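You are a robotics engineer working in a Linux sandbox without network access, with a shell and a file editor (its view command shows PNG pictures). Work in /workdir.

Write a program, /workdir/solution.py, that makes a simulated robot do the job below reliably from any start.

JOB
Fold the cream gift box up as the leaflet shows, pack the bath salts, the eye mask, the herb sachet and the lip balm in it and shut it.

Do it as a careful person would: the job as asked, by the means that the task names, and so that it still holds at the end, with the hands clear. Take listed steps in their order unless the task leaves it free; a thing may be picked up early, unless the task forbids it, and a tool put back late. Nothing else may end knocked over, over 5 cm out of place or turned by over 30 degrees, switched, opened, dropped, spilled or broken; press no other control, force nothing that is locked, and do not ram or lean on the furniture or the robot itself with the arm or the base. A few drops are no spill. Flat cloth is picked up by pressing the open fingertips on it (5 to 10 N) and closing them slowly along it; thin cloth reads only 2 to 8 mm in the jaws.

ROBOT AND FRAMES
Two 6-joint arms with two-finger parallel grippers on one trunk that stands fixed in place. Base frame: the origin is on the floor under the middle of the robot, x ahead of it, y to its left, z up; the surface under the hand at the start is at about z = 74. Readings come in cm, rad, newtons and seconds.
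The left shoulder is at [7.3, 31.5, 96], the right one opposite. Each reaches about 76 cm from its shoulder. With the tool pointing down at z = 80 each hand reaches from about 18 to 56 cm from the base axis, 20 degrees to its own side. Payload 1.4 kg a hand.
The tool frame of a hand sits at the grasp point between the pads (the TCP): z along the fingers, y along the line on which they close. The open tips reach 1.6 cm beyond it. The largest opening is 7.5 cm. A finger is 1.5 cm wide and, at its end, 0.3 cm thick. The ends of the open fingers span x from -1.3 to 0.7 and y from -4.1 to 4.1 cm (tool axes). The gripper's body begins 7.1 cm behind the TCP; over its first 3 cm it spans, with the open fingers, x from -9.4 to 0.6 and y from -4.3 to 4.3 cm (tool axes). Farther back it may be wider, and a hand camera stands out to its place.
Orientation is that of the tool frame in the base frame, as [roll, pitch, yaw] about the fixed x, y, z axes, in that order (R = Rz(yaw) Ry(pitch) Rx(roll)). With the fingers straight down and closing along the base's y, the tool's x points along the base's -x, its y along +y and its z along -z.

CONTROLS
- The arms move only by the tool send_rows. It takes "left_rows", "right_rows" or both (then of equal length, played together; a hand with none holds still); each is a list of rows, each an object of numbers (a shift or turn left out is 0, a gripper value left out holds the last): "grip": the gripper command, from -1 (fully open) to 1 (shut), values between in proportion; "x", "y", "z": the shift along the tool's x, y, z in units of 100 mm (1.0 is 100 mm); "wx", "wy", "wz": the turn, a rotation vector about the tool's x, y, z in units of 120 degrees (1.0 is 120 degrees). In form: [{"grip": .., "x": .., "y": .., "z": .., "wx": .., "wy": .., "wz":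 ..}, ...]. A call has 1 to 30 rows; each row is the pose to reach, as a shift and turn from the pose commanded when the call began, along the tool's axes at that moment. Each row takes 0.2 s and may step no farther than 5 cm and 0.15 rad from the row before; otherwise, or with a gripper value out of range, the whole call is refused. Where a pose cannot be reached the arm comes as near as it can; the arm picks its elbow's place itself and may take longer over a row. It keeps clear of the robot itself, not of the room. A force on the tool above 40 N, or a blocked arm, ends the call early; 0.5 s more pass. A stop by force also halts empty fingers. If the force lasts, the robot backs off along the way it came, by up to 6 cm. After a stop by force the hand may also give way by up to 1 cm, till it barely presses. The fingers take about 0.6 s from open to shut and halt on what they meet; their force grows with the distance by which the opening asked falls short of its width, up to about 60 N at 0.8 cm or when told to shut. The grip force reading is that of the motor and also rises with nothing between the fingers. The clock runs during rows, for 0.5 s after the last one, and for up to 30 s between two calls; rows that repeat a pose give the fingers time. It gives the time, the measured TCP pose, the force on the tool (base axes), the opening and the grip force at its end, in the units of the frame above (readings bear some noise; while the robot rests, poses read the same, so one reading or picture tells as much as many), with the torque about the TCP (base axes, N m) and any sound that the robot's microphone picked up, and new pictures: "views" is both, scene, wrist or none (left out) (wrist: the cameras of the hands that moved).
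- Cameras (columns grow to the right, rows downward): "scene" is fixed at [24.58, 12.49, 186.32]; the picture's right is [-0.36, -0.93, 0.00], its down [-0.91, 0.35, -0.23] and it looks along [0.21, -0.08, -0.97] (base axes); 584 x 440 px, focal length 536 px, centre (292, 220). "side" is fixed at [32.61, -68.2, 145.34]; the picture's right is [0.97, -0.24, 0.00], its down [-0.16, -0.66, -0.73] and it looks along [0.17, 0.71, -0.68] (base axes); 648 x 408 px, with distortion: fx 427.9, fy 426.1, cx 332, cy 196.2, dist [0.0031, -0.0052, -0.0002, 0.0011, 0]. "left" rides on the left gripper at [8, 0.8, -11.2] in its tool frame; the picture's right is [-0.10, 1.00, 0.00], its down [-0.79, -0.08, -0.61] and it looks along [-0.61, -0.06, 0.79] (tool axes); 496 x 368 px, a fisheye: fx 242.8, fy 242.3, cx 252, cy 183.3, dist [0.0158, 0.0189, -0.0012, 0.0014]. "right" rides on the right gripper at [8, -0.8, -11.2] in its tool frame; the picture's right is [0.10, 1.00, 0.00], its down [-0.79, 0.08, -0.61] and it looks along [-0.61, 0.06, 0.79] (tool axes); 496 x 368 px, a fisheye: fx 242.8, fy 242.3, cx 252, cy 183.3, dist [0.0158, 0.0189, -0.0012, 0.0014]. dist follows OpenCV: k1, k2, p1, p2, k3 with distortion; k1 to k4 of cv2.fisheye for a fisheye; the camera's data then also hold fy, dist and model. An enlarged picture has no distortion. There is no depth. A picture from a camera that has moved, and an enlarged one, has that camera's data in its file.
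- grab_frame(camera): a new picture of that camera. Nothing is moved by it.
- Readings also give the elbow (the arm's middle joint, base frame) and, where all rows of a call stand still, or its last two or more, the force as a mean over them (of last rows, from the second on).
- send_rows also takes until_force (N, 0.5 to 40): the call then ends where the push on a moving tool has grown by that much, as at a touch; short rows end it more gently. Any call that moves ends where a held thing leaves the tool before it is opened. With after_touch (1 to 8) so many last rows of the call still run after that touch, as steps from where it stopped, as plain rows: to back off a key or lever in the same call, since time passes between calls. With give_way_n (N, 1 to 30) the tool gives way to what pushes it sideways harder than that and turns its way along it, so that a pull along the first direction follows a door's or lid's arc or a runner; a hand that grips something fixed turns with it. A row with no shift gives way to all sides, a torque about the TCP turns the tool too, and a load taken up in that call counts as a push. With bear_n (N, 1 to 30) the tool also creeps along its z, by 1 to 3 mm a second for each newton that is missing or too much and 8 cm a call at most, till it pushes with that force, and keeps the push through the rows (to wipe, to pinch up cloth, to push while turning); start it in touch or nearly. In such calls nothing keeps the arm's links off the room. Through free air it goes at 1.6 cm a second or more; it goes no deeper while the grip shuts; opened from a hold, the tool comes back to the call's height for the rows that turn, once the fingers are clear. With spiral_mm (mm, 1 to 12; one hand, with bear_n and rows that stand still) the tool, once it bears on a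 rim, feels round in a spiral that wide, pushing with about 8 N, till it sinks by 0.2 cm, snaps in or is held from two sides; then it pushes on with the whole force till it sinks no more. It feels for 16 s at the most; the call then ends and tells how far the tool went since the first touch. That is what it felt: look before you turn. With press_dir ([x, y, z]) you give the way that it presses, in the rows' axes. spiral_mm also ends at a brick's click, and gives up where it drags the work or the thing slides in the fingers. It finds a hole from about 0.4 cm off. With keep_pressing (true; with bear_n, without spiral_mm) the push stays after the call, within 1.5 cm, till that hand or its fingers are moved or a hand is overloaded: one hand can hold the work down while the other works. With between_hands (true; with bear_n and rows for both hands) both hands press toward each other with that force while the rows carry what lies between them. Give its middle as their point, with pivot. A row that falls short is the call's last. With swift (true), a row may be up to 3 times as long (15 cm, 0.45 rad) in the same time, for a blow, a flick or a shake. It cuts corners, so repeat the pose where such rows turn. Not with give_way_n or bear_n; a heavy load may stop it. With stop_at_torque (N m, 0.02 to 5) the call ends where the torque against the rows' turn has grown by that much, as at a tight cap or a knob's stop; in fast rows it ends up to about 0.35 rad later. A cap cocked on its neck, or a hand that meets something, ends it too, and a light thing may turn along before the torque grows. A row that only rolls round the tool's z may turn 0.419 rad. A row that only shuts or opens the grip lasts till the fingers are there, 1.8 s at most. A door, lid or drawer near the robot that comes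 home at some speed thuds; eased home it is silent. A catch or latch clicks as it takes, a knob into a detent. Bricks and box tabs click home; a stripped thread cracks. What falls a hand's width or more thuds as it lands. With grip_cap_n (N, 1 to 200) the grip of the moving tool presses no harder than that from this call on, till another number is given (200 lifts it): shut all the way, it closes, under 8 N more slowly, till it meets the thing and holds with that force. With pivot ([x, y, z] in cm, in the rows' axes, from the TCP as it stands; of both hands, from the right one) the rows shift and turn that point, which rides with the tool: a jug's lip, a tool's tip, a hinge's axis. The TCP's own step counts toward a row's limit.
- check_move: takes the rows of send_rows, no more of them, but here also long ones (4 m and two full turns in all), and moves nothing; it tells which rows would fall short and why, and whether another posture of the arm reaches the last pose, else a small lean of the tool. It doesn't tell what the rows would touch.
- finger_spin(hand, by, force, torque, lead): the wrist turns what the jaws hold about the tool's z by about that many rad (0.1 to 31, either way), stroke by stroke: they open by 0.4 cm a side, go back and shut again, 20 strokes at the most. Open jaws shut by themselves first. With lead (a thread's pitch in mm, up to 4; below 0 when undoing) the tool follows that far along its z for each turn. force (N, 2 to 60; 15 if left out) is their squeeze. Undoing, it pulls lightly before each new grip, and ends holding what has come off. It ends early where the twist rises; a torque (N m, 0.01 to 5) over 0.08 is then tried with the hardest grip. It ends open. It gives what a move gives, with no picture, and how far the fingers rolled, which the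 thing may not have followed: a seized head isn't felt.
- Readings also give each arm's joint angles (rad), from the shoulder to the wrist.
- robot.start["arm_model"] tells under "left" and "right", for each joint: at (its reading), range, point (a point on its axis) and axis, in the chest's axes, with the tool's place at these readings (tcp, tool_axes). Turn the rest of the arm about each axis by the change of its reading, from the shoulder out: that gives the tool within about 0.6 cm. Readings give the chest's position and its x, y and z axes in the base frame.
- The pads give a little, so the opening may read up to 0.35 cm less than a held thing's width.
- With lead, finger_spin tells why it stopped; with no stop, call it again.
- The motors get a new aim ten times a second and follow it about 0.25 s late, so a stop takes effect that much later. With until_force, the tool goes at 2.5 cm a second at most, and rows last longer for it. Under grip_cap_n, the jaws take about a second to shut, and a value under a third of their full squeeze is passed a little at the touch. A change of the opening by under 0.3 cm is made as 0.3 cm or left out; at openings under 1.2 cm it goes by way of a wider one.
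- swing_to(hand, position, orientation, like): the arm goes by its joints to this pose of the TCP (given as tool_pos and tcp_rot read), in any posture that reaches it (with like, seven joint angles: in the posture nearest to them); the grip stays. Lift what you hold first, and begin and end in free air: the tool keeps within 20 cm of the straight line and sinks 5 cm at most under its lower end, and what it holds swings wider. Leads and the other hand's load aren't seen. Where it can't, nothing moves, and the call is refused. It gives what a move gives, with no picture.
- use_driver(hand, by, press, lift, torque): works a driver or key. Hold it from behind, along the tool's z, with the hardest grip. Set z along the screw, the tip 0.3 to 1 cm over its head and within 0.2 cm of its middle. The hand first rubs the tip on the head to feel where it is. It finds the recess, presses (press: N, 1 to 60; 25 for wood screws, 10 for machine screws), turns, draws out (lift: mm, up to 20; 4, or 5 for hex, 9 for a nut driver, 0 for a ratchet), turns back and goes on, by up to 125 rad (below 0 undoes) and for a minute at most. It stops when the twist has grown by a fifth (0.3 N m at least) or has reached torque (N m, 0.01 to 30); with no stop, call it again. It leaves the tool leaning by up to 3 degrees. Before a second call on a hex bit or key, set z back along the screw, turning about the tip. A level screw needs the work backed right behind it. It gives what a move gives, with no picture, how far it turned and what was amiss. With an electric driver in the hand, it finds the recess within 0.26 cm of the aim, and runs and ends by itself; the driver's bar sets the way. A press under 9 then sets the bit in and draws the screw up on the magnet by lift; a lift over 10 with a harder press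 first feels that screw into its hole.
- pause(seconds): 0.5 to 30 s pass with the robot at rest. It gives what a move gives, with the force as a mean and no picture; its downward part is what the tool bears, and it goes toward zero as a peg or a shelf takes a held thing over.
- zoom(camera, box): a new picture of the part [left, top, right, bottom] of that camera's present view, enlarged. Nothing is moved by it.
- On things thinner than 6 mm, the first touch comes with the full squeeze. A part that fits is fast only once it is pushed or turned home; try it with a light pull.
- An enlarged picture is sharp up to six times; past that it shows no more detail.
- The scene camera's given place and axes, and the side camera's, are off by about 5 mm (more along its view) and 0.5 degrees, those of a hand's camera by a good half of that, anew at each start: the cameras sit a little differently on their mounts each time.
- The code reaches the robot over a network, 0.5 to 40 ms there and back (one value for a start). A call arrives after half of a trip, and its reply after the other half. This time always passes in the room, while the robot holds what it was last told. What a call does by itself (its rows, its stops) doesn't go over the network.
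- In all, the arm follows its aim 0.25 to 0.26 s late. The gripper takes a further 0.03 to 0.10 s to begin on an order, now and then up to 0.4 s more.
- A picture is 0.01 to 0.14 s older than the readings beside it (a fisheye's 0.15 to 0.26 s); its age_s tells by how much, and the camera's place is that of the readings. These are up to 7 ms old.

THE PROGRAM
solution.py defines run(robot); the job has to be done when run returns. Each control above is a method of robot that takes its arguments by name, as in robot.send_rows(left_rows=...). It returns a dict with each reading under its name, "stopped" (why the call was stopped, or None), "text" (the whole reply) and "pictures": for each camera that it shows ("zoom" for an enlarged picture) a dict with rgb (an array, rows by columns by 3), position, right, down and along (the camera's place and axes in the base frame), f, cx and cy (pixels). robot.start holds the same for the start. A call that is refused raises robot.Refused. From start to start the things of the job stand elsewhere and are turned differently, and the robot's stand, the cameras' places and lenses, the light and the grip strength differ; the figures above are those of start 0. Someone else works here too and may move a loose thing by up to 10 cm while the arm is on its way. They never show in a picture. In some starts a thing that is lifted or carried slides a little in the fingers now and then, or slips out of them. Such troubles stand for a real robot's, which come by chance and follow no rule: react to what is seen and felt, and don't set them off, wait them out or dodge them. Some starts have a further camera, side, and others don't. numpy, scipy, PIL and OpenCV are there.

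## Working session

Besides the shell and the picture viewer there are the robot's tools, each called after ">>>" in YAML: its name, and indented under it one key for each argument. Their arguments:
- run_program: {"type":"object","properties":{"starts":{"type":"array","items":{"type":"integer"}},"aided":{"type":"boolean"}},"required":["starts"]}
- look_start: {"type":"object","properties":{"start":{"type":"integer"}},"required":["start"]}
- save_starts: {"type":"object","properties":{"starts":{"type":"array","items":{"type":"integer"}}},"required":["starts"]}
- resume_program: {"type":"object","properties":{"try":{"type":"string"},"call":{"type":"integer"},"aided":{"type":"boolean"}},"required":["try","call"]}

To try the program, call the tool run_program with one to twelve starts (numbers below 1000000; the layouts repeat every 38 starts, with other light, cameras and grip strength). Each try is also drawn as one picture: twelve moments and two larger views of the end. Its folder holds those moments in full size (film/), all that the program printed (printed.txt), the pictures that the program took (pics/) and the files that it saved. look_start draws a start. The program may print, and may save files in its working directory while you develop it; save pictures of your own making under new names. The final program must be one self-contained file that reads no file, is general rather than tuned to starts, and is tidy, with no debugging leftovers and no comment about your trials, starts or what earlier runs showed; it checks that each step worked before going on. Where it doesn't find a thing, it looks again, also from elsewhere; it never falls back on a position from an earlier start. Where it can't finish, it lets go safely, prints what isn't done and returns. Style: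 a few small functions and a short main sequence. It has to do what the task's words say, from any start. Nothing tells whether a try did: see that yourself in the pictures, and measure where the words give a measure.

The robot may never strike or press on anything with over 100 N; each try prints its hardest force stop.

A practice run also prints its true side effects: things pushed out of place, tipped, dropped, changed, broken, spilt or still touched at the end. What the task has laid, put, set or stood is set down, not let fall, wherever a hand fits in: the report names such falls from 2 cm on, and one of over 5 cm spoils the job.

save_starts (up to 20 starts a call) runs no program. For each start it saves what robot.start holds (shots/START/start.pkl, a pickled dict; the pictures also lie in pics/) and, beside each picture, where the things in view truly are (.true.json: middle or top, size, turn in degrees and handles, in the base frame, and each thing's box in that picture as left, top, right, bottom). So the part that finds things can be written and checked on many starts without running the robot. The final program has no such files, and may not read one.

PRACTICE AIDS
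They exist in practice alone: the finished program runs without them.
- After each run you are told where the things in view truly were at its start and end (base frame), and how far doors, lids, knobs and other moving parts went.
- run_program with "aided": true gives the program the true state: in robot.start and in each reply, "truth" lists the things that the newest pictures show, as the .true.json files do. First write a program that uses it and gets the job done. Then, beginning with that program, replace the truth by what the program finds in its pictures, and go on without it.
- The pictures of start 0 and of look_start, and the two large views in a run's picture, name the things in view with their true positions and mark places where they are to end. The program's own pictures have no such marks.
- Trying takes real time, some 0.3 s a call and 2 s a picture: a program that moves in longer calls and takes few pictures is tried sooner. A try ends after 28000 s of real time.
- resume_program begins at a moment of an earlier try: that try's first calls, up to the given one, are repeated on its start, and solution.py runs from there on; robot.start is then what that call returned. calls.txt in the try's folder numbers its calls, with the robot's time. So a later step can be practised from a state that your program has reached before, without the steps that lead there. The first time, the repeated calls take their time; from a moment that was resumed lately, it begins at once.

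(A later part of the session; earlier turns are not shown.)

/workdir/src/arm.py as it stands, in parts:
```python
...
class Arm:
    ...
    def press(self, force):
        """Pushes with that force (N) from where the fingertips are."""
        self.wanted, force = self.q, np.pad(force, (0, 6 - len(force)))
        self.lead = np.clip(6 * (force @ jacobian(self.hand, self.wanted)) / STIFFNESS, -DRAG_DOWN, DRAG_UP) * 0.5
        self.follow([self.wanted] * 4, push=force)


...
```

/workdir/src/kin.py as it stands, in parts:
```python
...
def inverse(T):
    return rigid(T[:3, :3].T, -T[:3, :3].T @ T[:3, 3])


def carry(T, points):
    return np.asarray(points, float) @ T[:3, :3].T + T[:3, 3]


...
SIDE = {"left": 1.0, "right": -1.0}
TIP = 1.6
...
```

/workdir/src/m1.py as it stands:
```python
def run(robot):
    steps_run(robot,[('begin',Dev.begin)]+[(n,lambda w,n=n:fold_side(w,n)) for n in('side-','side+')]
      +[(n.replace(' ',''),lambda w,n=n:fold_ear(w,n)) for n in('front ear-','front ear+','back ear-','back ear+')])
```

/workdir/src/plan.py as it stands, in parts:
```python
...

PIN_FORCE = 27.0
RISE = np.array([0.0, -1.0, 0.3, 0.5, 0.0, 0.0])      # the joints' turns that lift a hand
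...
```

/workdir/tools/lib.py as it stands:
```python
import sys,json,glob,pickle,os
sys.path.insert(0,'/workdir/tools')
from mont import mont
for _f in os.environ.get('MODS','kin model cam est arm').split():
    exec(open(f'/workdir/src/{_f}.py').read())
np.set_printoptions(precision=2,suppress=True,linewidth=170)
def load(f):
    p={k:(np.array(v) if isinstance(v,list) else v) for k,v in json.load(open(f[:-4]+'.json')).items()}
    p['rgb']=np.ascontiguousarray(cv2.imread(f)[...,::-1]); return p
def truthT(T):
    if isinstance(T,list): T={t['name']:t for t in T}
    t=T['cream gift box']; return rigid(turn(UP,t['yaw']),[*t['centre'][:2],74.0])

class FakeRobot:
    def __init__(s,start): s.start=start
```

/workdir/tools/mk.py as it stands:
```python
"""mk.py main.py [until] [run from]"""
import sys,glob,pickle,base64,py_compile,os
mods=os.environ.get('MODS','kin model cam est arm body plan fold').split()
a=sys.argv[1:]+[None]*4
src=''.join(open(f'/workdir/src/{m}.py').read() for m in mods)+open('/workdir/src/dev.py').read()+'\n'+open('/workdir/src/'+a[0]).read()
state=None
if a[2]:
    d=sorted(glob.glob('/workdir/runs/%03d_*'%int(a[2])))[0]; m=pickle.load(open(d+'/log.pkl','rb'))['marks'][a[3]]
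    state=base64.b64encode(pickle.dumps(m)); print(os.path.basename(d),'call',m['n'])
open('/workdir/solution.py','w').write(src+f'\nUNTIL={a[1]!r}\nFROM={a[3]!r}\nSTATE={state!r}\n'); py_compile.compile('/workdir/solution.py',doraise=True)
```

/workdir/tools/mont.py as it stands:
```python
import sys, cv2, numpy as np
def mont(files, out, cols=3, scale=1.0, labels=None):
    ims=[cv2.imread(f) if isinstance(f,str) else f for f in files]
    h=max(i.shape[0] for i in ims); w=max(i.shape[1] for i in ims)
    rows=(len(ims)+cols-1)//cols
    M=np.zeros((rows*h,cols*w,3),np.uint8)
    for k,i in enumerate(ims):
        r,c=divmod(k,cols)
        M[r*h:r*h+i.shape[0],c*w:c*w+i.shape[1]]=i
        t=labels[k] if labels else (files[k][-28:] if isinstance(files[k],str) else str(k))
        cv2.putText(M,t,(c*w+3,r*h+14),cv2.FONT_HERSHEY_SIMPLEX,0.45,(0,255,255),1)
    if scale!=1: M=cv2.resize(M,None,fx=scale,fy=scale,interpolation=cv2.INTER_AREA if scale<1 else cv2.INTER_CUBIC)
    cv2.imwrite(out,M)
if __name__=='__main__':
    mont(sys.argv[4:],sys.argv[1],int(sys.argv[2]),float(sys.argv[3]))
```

```bash
cd /workdir && cat > tools/log.py <<'E'
from lib import *
d=sorted(glob.glob('runs/%03d_*'%int(sys.argv[1])))[0]
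L=pickle.load(open(d+'/log.pkl','rb'))['log']; T={}
for r in L:
    k=r['n']
    T.update({t['name']:t for t in r.get('truth',[])})
    if int(sys.argv[2])<=k<=int(sys.argv[3]) and 'cream gift box' in T:
        o=[]; Tb=truthT(T)
        for h in sys.argv[4:] or SIDE:
            if h+'_tcp_rot' not in r: continue
            R=Rotation.from_euler('xyz',r[h+'_tcp_rot']).as_matrix()
            o+=[carry(inverse(Tb),r[h+'_tool_pos']+TIP*R[:,2]),(Tb[:3,:3].T@r[h+'_force']).round(1),r[h+'_width']]
        b=T['cream gift box']
        print(k,r.get('clock'),*o,b['centre'],b['yaw'],b['tilt'],{n[15:]:t['now'] for n,t in T.items() if abs(t.get('now',0))>.5} if os.environ.get('A') else '')
E
python3 tools/log.py 31 20 26 left
```

```text
20 None [43.2, -8.8, 74.1] -178.0 0 
21 48.8 [-0.29 -2.68  1.52] [-0.4  0.3  2.4] 0.0 [43.2, -8.8, 74.1] -178.0 0 
22 49.6 [-0.51 -2.69  1.56] [ 0.8 -0.  -1.2] 0.0 [43.2, -8.8, 74.1] -178.0 0 
23 50.3 [-0.52 -2.82  1.55] [ 2.2 -0.5 -0.6] 0.0 [43.2, -8.8, 74.1] -178.0 0 
24 51.5 [-0.8  -2.64  0.3 ] [-0.2  1.1  1.8] 0.0 [43.2, -8.8, 74.2] -178.0 0 
25 53.8 [-1.12 -2.62  0.42] [0.2 0.6 1. ] 0.0 [43.3, -8.9, 74.2] -178.0 0 
```

```bash
cd /workdir && python3 - <<'E'
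import pickle,numpy as np
for run in ('030_start2','028_start2','021_start7'):
    L=pickle.load(open(f'runs/{run}/log.pkl','rb'))
    print(run,[(k,np.round(r['left_force']).astype(int).tolist()) for k,r in enumerate(L) if 'left_force' in r and abs(r['left_force'][2])>8][:40:4])
E
```

```text
030_start2 [(24, [-7, 1, 28]), (28, [-7, 1, 28]), (32, [-7, 2, 29]), (36, [-8, 1, 28]), (40, [-7, 3, 28]), (44, [-8, 2, 27]), (48, [-8, 3, 28]), (52, [-8, 2, 28]), (56, [-7, 2, 27]), (60, [-7, 1, 28])]
028_start2 [(24, [-7, 1, 27]), (28, [-8, 2, 27]), (32, [-8, 2, 28]), (36, [-7, 2, 28]), (40, [-7, 2, 26]), (44, [-6, 2, 27]), (48, [-7, 2, 28]), (52, [-6, 2, 28])]Traceback (most recent call last):
  File "<stdin>", line 3, in <module>
FileNotFoundError: [Errno 2] No such file or directory: 'runs/021_start7/log.pkl'
```

```bash
cd /workdir && sed -i 's/^PIN_FORCE = 27.0/PIN_FORCE = 22.0/' src/plan.py && sed -i 's/self.follow(\[self.wanted\] \* 4, push=force)/self.follow([self.wanted] * (2 + int(np.linalg.norm(force) \/ 3)), push=force)/' src/arm.py && python3 tools/mk.py m1.py '' 31 begin
```

```text
031_start13 call 20
```

>>> resume_program:
  try: "031_start13"
  call: 20
  aided: true

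```text
start 13: the program ran to its end; ended at 352 s after 186 calls; force stops 1, the hardest at 40 N; side effects: gift box is still touched; picture: runs/032_start13/film.png
truly, at the start (base frame, cm): cream gift box middle [43.2, -8.8, 74.1], turned -178.0 degrees; bath salts middle [74.2, 24.4, 76.2], turned 116.0 degrees; cream gift box inside top [43.2, -9.0, 74.3], turned -178.0 degrees; eye mask middle [67.0, 21.8, 76.1], turned 111.0 degrees; herb sachet middle [53.1, 15.7, 76.1], turned 110.0 degrees; lip balm middle [60.2, 18.4, 76.2], turned 117.0 degrees; cream gift box right side middle [32.1, -9.2, 74.1], turned to 0.0 degrees (shut 90.0, open 0.0); cream gift box right front ear middle [31.7, 1.3, 74.1], turned to -0.0 degrees (shut 90.0, open 0.0); cream gift box right back ear middle [32.4, -19.5, 74.1], turned to 0.0 degrees (shut 90.0, open 0.0); cream gift box front wall middle [42.8, 1.5, 74.1], turned to -0.0 degrees (shut 90.0, open 0.0); cream gift box back wall middle [43.5, -19.2, 74.1], turned to -0.0 degrees (shut 90.0, open 0.0); cream gift box inner wall middle [42.6, 7.1, 74.1], turned to 0.0 degrees (shut 90.0, open 0.0); cream gift box wall top middle [42.7, 4.3, 74.1], turned to -0.0 degrees (shut 90.0, open 0.0); cream gift box right lid wing middle [33.8, -29.7, 74.1], turned to 0.0 degrees (shut 90.0, open 0.0); cream gift box left side middle [54.3, -8.4, 74.1], turned to 0.0 degrees (shut 90.0, open 0.0); cream gift box lid middle [43.9, -29.0, 74.1], turned to 0.0 degrees (shut 90.0, open 0.0)
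truly, at the end (base frame, cm): cream gift box middle [43.9, -8.9, 74.2], turned 178.0 degrees; bath salts middle [74.5, 24.6, 76.2], turned 117.0 degrees; cream gift box inside top [43.9, -9.1, 74.3], turned 178.0 degrees; eye mask middle [67.4, 21.9, 76.1], turned 112.0 degrees; herb sachet middle [53.5, 15.7, 76.1], turned 111.0 degrees; lip balm middle [60.6, 18.4, 76.2], turned 118.0 degrees; cream gift box left front ear middle [53.3, 1.3, 76.6], turned to -1.4 degrees (shut 90.0, open 0.0); cream gift box back wall middle [43.6, -19.3, 74.2], turned to 0.0 degrees (shut 90.0, open 0.0); cream gift box front wall middle [44.2, 1.5, 74.2], turned to 1.0 degrees (shut 90.0, open 0.0); cream gift box right side middle [34.6, -8.6, 76.5], turned to 74.5 degrees (shut 90.0, open 0.0); cream gift box left side middle [52.9, -9.2, 76.6], turned to 81.4 degrees (shut 90.0, open 0.0); cream gift box wall top middle [44.3, 4.3, 74.2], turned to 0.7 degrees (shut 90.0, open 0.0); cream gift box right back ear middle [34.3, -18.9, 76.5], turned to 0.0 degrees (shut 90.0, open 0.0); cream gift box inner wall middle [44.4, 7.0, 74.4], turned to 1.4 degrees (shut 90.0, open 0.0); cream gift box left back ear middle [52.7, -19.5, 76.6], turned to -1.2 degrees (shut 90.0, open 0.0); cream gift box right front ear middle [34.9, 1.9, 76.5], turned to 0.0 degrees (shut 90.0, open 0.0)
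truly, parts that move: cream gift box right side turns from 90 (shut) to 0 (open) degrees: 0 at the start, 0 to 126.3 on the way, 74.5 at the end; cream gift box right front ear turns from 90 (shut) to 0 (open) degrees: -0 at the start, -0 to -0 on the way, 0 at the end; cream gift box right back ear turns from 90 (shut) to 0 (open) degrees: 0 at the start, 0 to 0 on the way, 0 at the end; cream gift box front wall turns from 90 (shut) to 0 (open) degrees: -0 at the start, -2.4 to 1 on the way, 1 at the end; cream gift box back wall turns from 90 (shut) to 0 (open) degrees: -0 at the start, -0 to 0.6 on the way, 0 at the end; cream gift box inner wall turns from 90 (shut) to 0 (open) degrees: 0 at the start, 0 to 1.4 on the way, 1.4 at the end; cream gift box wall top turns from 90 (shut) to 0 (open) degrees: -0 at the start, -0.1 to 0.7 on the way, 0.7 at the end; cream gift box right lid wing turns from 90 (shut) to 0 (open) degrees: 0 at the start, 0 to 0 on the way, 0 at the end
 1.4  7.7]
   161 71>74 [10.71 -4.42  1.66] lack [0.18 0.42 1.76] F [-0.5 -7.2  0.4]
   162 60>72 [10.85 -4.15  1.85] lack [0.87 0.15 1.17] F [-0.7 -4.1  0.2]
   163 75>72 [10.5  -3.91  2.76] lack [ 0.06 -0.09  0.77] F [-0.3 -2.2  0.2]
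   164 92>80 [ 9.81 -3.91  2.98] lack [-0.64 -0.09  0.76] F [-0.  -0.8  0.6]
   165 108>92 [ 8.83 -3.91  3.1 ] lack [-0.96 -0.09  0.46] F [ 0.1 -0.1  1.3]
   166 125>102 [ 8.01 -3.79  3.11] lack [-1.08 -0.21  0.02] F [0.1 0.3 2.7]
   167 142>119 [ 7.15 -3.64  3.02] lack [-1.   -0.36 -0.56] F [0.1 0.5 4.9]
   168 142>126 [ 6.82 -3.65  2.93] lack [-0.68 -0.35 -0.47] F [0.1 0.6 6.5]
== side+ call 174 t=301 real 383 box [43.9, -8.9, 74.2] 178.0 0 s+=75 s-=81 bE-=-1 fE-=-1
  plan left (315, 12, 240) pin [0.  2.5] [0.3  0.57 0.77] [ 0.9 -0.5  0. ] 3.1s
   185 -11>3 81>82 [-11.42 -10.41   3.04] lack [ 0.22 -0.31  0.17] F [0.6 0.3 0.9]
   186 1>5 84>86 [-10.73 -10.7    3.58] lack [ 0.29 -0.26 -0.21] F [0.5 0.6 1.3]
   187 14>8 87>93 [ -9.86 -10.75   3.76] lack [ 0.22 -0.36 -0.31] F [0.4 1.  1.5]
   188 33>10 87>100 [ -9.23 -10.8    3.65] lack [ 0.53 -0.32 -0.14] F [0.8 1.9 2. ]
   189 52>10 87>102 [ -8.72 -10.89   3.97] lack [ 1.01  0.09 -0.41] F [1.  3.1 2.8]
   190 71>10 87>111 [ -7.85 -10.67   4.31] lack [ 1.04  0.58 -0.7 ] F [0.5 3.7 3.5]
   191 90>-1 87>83 [-4.21 -5.42  4.54] lack [-2.   -3.63 -0.91] F [-1.6  0.4  1. ]
   192 109>-1 87>81 [-5.12 -6.43  3.14] lack [-0.92 -1.35  0.5 ] F [-0.9 -0.4 -0.1]
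   193 128>-1 87>81 [-6.22 -6.32  3.37] lack [-0.13 -0.23  0.26] F [-0.4 -0.5 -0.5]
   194 147>-1 87>81 [-6.9  -5.95  3.37] lack [-0.12  0.36  0.22] F [-0.4 -0.3 -0.1]
   195 147>-1 87>81 [-7.08 -5.66  3.5 ] lack [0.06 0.07 0.1 ] F [-0.2 -0.2 -0.3]
   200 -11>3 81>83 [-11.29 -10.54   3.18] lack [ 0.12 -0.19  0.04] F [0.2 0.2 0.4]
   201 2>6 84>87 [-10.55 -10.7    3.52] lack [ 0.13 -0.27 -0.15] F [0.2 0.4 0.6]
   202 14>8 87>91 [ -9.99 -10.89   3.72] lack [ 0.36 -0.22 -0.26] F [0.2 0.8 1. ]
   203 33>10 87>100 [ -9.11 -10.92   3.69] lack [ 0.43 -0.2  -0.18] F [0.4 1.4 1.4]
   204 52>10 87>101 [ -8.84 -10.99   3.89] lack [ 1.14  0.2  -0.33] F [0.9 2.8 2.4]
   205 71>10 87>108 [ -8.06 -10.79   4.33] lack [ 1.25  0.71 -0.73] F [0.5 3.7 3.3]
TROUBLE a move was stopped: stopped in row 3 (right hand): the force on the tool passed its limit at 40 N (the readings are from after the stop); the commanded pose is now the measured one
== trouble call 206 t=352 real 448 box [43.9, -8.9, 74.2] 178.0 0 s+=74 f=1 inner=1 top=1 s-=81 bE-=-1 fE-=-1
```

```bash
cd /workdir; cat runs/032_start13/printed.txt | cut -c1-130 | head -120; python3 tools/log.py 32 22 30 left
```

```text
  plan right (0, -1, 24) pin [ 0.  -2.5] [ 0.38 -0.34  0.86] [-0.7 -0.7 -0. ] 1.2s
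   34 0>-0 [-13.99   0.36   0.53] lack [ 0.29 -0.36 -0.8 ] F [ 0.3 -0.3  0.5]
   35 4>4 [-13.93   0.23   0.82] lack [-0.06  0.13  0.  ] F [  0.2 -12.1   0.1]
   36 7>5 [-13.97   0.26   0.89] lack [-0.    0.1   0.24] F [  0.6 -12.4   0.7]
   37 12>-0 [-14.02   0.47   0.43] lack [ 0.11 -0.11  1.15] F [  1.9 -13.5   3.4]
   38 18>6 [-13.99   0.41   0.99] lack [ 0.18 -0.05  1.06] F [  3.3 -13.2   6.2]
   39 23>16 [-13.86   0.33   1.83] lack [0.21 0.02 0.66] F [  4.1 -12.    7.9]
   40 23>20 [-13.67   0.39   2.1 ] lack [ 0.02 -0.03  0.39] F [  4.4 -11.6   8.5]
   49 6>6 [-14.14   0.7    0.53] lack [ 0.33 -0.7  -0.75] F [ 0.4 -0.7  0.5]
   50 16>6 [-14.12   0.58   0.51] lack [0.11 0.11 0.83] F [  1.  -13.1   2. ]
   51 26>6 [-14.06   0.63   0.31] lack [0.32 0.07 1.81] F [  3.  -13.2   6.4]
   52 35>17 [-13.7    0.85   1.21] lack [ 0.35 -0.16  1.64] F [  4.  -11.2   9.2]
   53 45>23 [-13.69   1.09   1.74] lack [ 0.85 -0.39  1.75] F [ 4.3 -9.5 10.8]
   54 45>25 [-13.55   1.12   1.9 ] lack [ 0.71 -0.43  1.59] F [ 4.1 -9.2 11.1]
   63 11>11 [-14.05   0.96   0.47] lack [ 0.19 -0.96 -0.71] F [ 0.2 -1.   0.4]
   64 19>10 [-14.05   0.91   0.48] lack [0.16 0.05 0.71] F [  0.9 -12.8   1.8]
   65 28>10 [-14.05   0.92   0.37] lack [0.43 0.04 1.49] F [  2.7 -13.4   6. ]
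   66 36>17 [-13.82   1.05   0.83] lack [ 0.57 -0.09  1.65] F [  3.9 -11.2   9.2]
   67 45>28 [-13.52   1.29   1.85] lack [ 0.73 -0.33  1.2 ] F [  4.1 -10.   10.4]
   68 45>31 [-13.35   1.31   1.96] lack [ 0.56 -0.35  1.09] F [ 3.9 -9.8 10.7]
   75 15>14 [-13.88   0.59   0.21] lack [ 0.05 -0.59  0.02] F [-0.9 -6.6 -0.6]
   76 30>15 [-13.9    0.75   0.11] lack [ 0.52 -0.75  1.32] F [-0.4 -6.9  2.4]
   77 45>27 [-13.47   1.11   0.99] lack [ 0.83 -1.11  1.48] F [-0.2 -5.4  6.1]
   78 60>46 [-12.52   1.55   2.33] lack [ 0.87 -1.55  0.95] F [-1.3 -4.   7.9]
   79 75>67 [-11.33   1.59   3.65] lack [ 0.83 -1.59  0.15] F [-3.1 -4.4  8.2]
   80 92>120 [-7.74 -0.6   2.64] lack [-1.36  0.6   1.36] F [-2.  -2.9  7.4]
   81 108>127 [-7.49 -0.59  2.44] lack [-0.29  0.59  1.39] F [0.4 0.5 8. ]
   82 125>134 [-7.13 -0.6   2.53] lack [0.37 0.6  0.83] F [3.  4.2 8.2]
   83 142>136 [-7.33 -0.65  2.65] lack [ 1.4   0.65 -0.02] F [5.7 8.5 8.4]
   84 142>138 [-6.88 -0.1   2.95] lack [ 0.95  0.1  -0.33] F [ 6.5 10.1  8.9]
== side- call 90 t=162 real 173 box [43.6, -9.1, 74.2] -178.0 0 s-=81 bE-=-1 fE-=-1
  plan left (4, 1, 0) pin [0. 5.] [0.13 0.63 0.77] [ 1.  -0.2  0. ] 4.8s
   104 0>2 [13.25 -4.62  0.13] lack [0.45 0.62 0.35] F [0.4 0.6 0.1]
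   105 4>5 [13.29 -4.59  0.51] lack [-0.04 -0.03 -0.08] F [ -0.  -12.   -0.2]
   106 7>5 [13.24 -4.57  0.56] lack [-0.   -0.05  0.17] F [  0.1 -11.9   0.2]
   107 12>11 [13.11 -4.47  1.07] lack [ 0.07 -0.16  0.12] F [  0.4 -11.9   0.5]
   108 18>11 [13.12 -4.44  1.15] lack [-0.06 -0.18  0.5 ] F [  0.8 -11.7   1.6]
   109 23>13 [13.04 -4.35  1.27] lack [-0.13 -0.27  0.82] F [  1.3 -11.6   3.2]
   110 23>19 [12.84 -4.35  1.8 ] lack [ 0.08 -0.27  0.29] F [  1.8 -11.8   3.7]
   119 7>11 [13.75 -4.28  0.28] lack [0.08 0.28 0.21] F [0.1 0.3 0.3]
   120 17>14 [13.68 -4.23  0.75] lack [-0.07 -0.05  0.32] F [  0.2 -11.7   0.7]
   121 26>20 [13.42 -4.13  1.27] lack [-0.08 -0.15  0.55] F [  0.6 -11.5   1.7]
   122 36>22 [13.39 -4.19  1.45] lack [-0.43 -0.1   1.07] F [  1.  -11.1   3.5]
   123 45>33 [12.95 -4.07  2.38] lack [-0.5  -0.22  0.76] F [  1.5 -11.4   4.7]
   124 45>33 [12.93 -4.1   2.32] lack [-0.48 -0.19  0.83] F [  1.9 -11.4   5.9]
   131 15>16 [13.5  -3.78  0.41] lack [ 0.33 -0.22 -0.17] F [ 0.1 -7.2 -0.5]
   132 30>23 [13.21 -3.73  1.1 ] lack [ 0.17 -0.27  0.31] F [ 0.5 -5.8 -0.1]
   133 45>29 [12.87 -3.78  1.98] lack [-0.23 -0.22  0.45] F [ 0.9 -4.6  0.6]
   134 60>30 [12.89 -3.82  1.89] lack [-1.22 -0.18  1.33] F [ 1.3 -3.6  2.5]
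   135 75>39 [12.59 -3.74  2.56] lack [-2.08 -0.26  1.19] F [ 1.7 -2.4  4.8]
   136 92>65 [10.78 -3.56  4.15] lack [-1.67 -0.44 -0.2 ] F [ 1.8 -3.5  6.9]
   137 108>104 [ 7.78 -4.68  3.16] lack [0.02 0.68 0.61] F [ 1.2 -2.6  6.4]
   138 125>105 [ 7.92 -4.91  2.61] lack [-1.12  0.91  0.7 ] F [ 0.1 -1.5  7.1]
   139 142>109 [ 7.92 -4.85  2.03] lack [-1.95  0.85  0.55] F [-1.1  0.2  8.8]
   140 142>109 [ 8.   -4.9   1.93] lack [-2.03  0.9   0.66] F [-2.5  2.1 10.5]
   147 63>65 [10.97 -4.42  2.57] lack [0.52 0.42 0.58] F [-0.5 -7.2 -0.2]
   148 60>65 [11.18 -4.35  2.45] lack [0.53 0.35 0.56] F [-1.  -4.2 -0.4]
   149 75>65 [11.1  -4.4   2.44] lack [-0.53  0.4   1.09] F [-1.1 -2.3  0.2]
   150 92>77 [10.07 -4.29  2.77] lack [-0.9   0.29  0.97] F [-1.2 -0.7  0.9]
   151 108>92 [ 8.79 -4.12  3.01] lack [-0.93  0.12  0.56] F [-1.4  0.2  1.5]
   152 125>101 [ 8.02 -4.13  2.99] lack [-1.1   0.13  0.15] F [-1.7  0.7  2.8]
   153 142>108 [ 7.63 -3.93  3.06] lack [-1.49 -0.07 -0.6 ] F [-2.2  1.1  5.8]
   154 142>121 [ 7.05 -3.87  2.89] lack [-0.91 -0.13 -0.43] F [-2.4  1.4  7.7]
   161 71>74 [10.71 -4.42  1.66] lack [0.18 0.42 1.76] F [-0.5 -7.2  0.4]
   162 60>72 [10.85 -4.15  1.85] lack [0.87 0.15 1.17] F [-0.7 -4.1  0.2]
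   163 75>72 [10.5  -3.91  2.76] lack [ 0.06 -0.09  0.77] F [-0.3 -2.2  0.2]
   164 92>80 [ 9.81 -3.91  2.98] lack [-0.64 -0.09  0.76] F [-0.  -0.8  0.6]
   165 108>92 [ 8.83 -3.91  3.1 ] lack [-0.96 -0.09  0.46] F [ 0.1 -0.1  1.3]
   166 125>102 [ 8.01 -3.79  3.11] lack [-1.08 -0.21  0.02] F [0.1 0.3 2.7]
   167 142>119 [ 7.15 -3.64  3.02] lack [-1.   -0.36 -0.56] F [0.1 0.5 4.9]
   168 142>126 [ 6.82 -3.65  2.93] lack [-0.68 -0.35 -0.47] F [0.1 0.6 6.5]
== side+ call 174 t=301 real 383 box [43.9, -8.9, 74.2] 178.0 0 s+=75 s-=81 bE-=-1 fE-=-1
  plan left (315, 12, 240) pin [0.  2.5] [0.3  0.57 0.77] [ 0.9 -0.5  0. ] 3.1s
   185 -11>3 81>82 [-11.42 -10.41   3.04] lack [ 0.22 -0.31  0.17] F [0.6 0.3 0.9]
   186 1>5 84>86 [-10.73 -10.7    3.58] lack [ 0.29 -0.26 -0.21] F [0.5 0.6 1.3]
   187 14>8 87>93 [ -9.86 -10.75   3.76] lack [ 0.22 -0.36 -0.31] F [0.4 1.  1.5]
   188 33>10 87>100 [ -9.23 -10.8    3.65] lack [ 0.53 -0.32 -0.14] F [0.8 1.9 2. ]
   189 52>10 87>102 [ -8.72 -10.89   3.97] lack [ 1.01  0.09 -0.41] F [1.  3.1 2.8]
   190 71>10 87>111 [ -7.85 -10.67   4.31] lack [ 1.04  0.58 -0.7 ] F [0.5 3.7 3.5]
   191 90>-1 87>83 [-4.21 -5.42  4.54] lack [-2.   -3.63 -0.91] F [-1.6  0.4  1. ]
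   192 109>-1 87>81 [-5.12 -6.43  3.14] lack [-0.92 -1.35  0.5 ] F [-0.9 -0.4 -0.1]
   193 128>-1 87>81 [-6.22 -6.32  3.37] lack [-0.13 -0.23  0.26] F [-0.4 -0.5 -0.5]
   194 147>-1 87>81 [-6.9  -5.95  3.37] lack [-0.12  0.36  0.22] F [-0.4 -0.3 -0.1]
   195 147>-1 87>81 [-7.08 -5.66  3.5 ] lack [0.06 0.07 0.1 ] F [-0.2 -0.2 -0.3]
   200 -11>3 81>83 [-11.29 -10.54   3.18] lack [ 0.12 -0.19  0.04] F [0.2 0.2 0.4]
   201 2>6 84>87 [-10.55 -10.7    3.52] lack [ 0.13 -0.27 -0.15] F [0.2 0.4 0.6]
   202 14>8 87>91 [ -9.99 -10.89   3.72] lack [ 0.36 -0.22 -0.26] F [0.2 0.8 1. ]
   203 33>10 87>100 [ -9.11 -10.92   3.69] lack [ 0.43 -0.2  -0.18] F [0.4 1.4 1.4]
   204 52>10 87>101 [ -8.84 -10.99   3.89] lack [ 1.14  0.2  -0.33] F [0.9 2.8 2.4]
   205 71>10 87>108 [ -8.06 -10.79   4.33] lack [ 1.25  0.71 -0.73] F [0.5 3.7 3.3]
TROUBLE a move was stopped: stopped in row 3 (right hand): the force on the tool passed its limit at 40 N (the readings are from a
== trouble call 206 t=352 real 448 box [43.9, -8.9, 74.2] 178.0 0 s+=74 f=1 inner=1 top=1 s-=81 bE-=-1 fE-=-1
22 49.7 [-0.43 -2.71  1.53] [ 3.6 -4.2  0.9] 0.0 [43.2, -8.8, 74.1] -178.0 0 
23 50.4 [-0.66 -2.73  1.69] [-1.7  3.1 -1.8] 0.0 [43.2, -8.8, 74.1] -178.0 0 
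24 51.2 [-0.27 -3.02  1.3 ] [-1.1  1.8 -1.7] 0.0 [43.2, -8.8, 74.1] -178.0 0 
25 52.3 [-0.51 -2.78  0.24] [ 3.  -4.4  3.6] 0.0 [43.2, -8.9, 74.2] -178.0 0 
26 54.7 [ 0.1  -3.5  -0.96] [ 5.8 -5.1 32.6] 0.0 [43.2, -8.9, 74.1] -178.0 0 
27 55.6 [-0.23 -3.33 -0.79] [11.8 -5.  28.5] 0.0 [43.3, -8.9, 74.1] -178.0 0 
28 61.8 [-0.17 -3.3  -0.78] [10.8 -3.3 27.7] 0.0 [43.4, -8.9, 74.1] -178.0 0 
29 62.5 [-0.17 -3.29 -0.78] [10.8 -5.3 28.3] 0.0 [43.4, -8.9, 74.1] -178.0 0 
30 63.5 [-0.17 -3.29 -0.78] [ 8.4 -3.7 28.5] 0.0 [43.4, -8.9, 74.1] -178.0 0 
```

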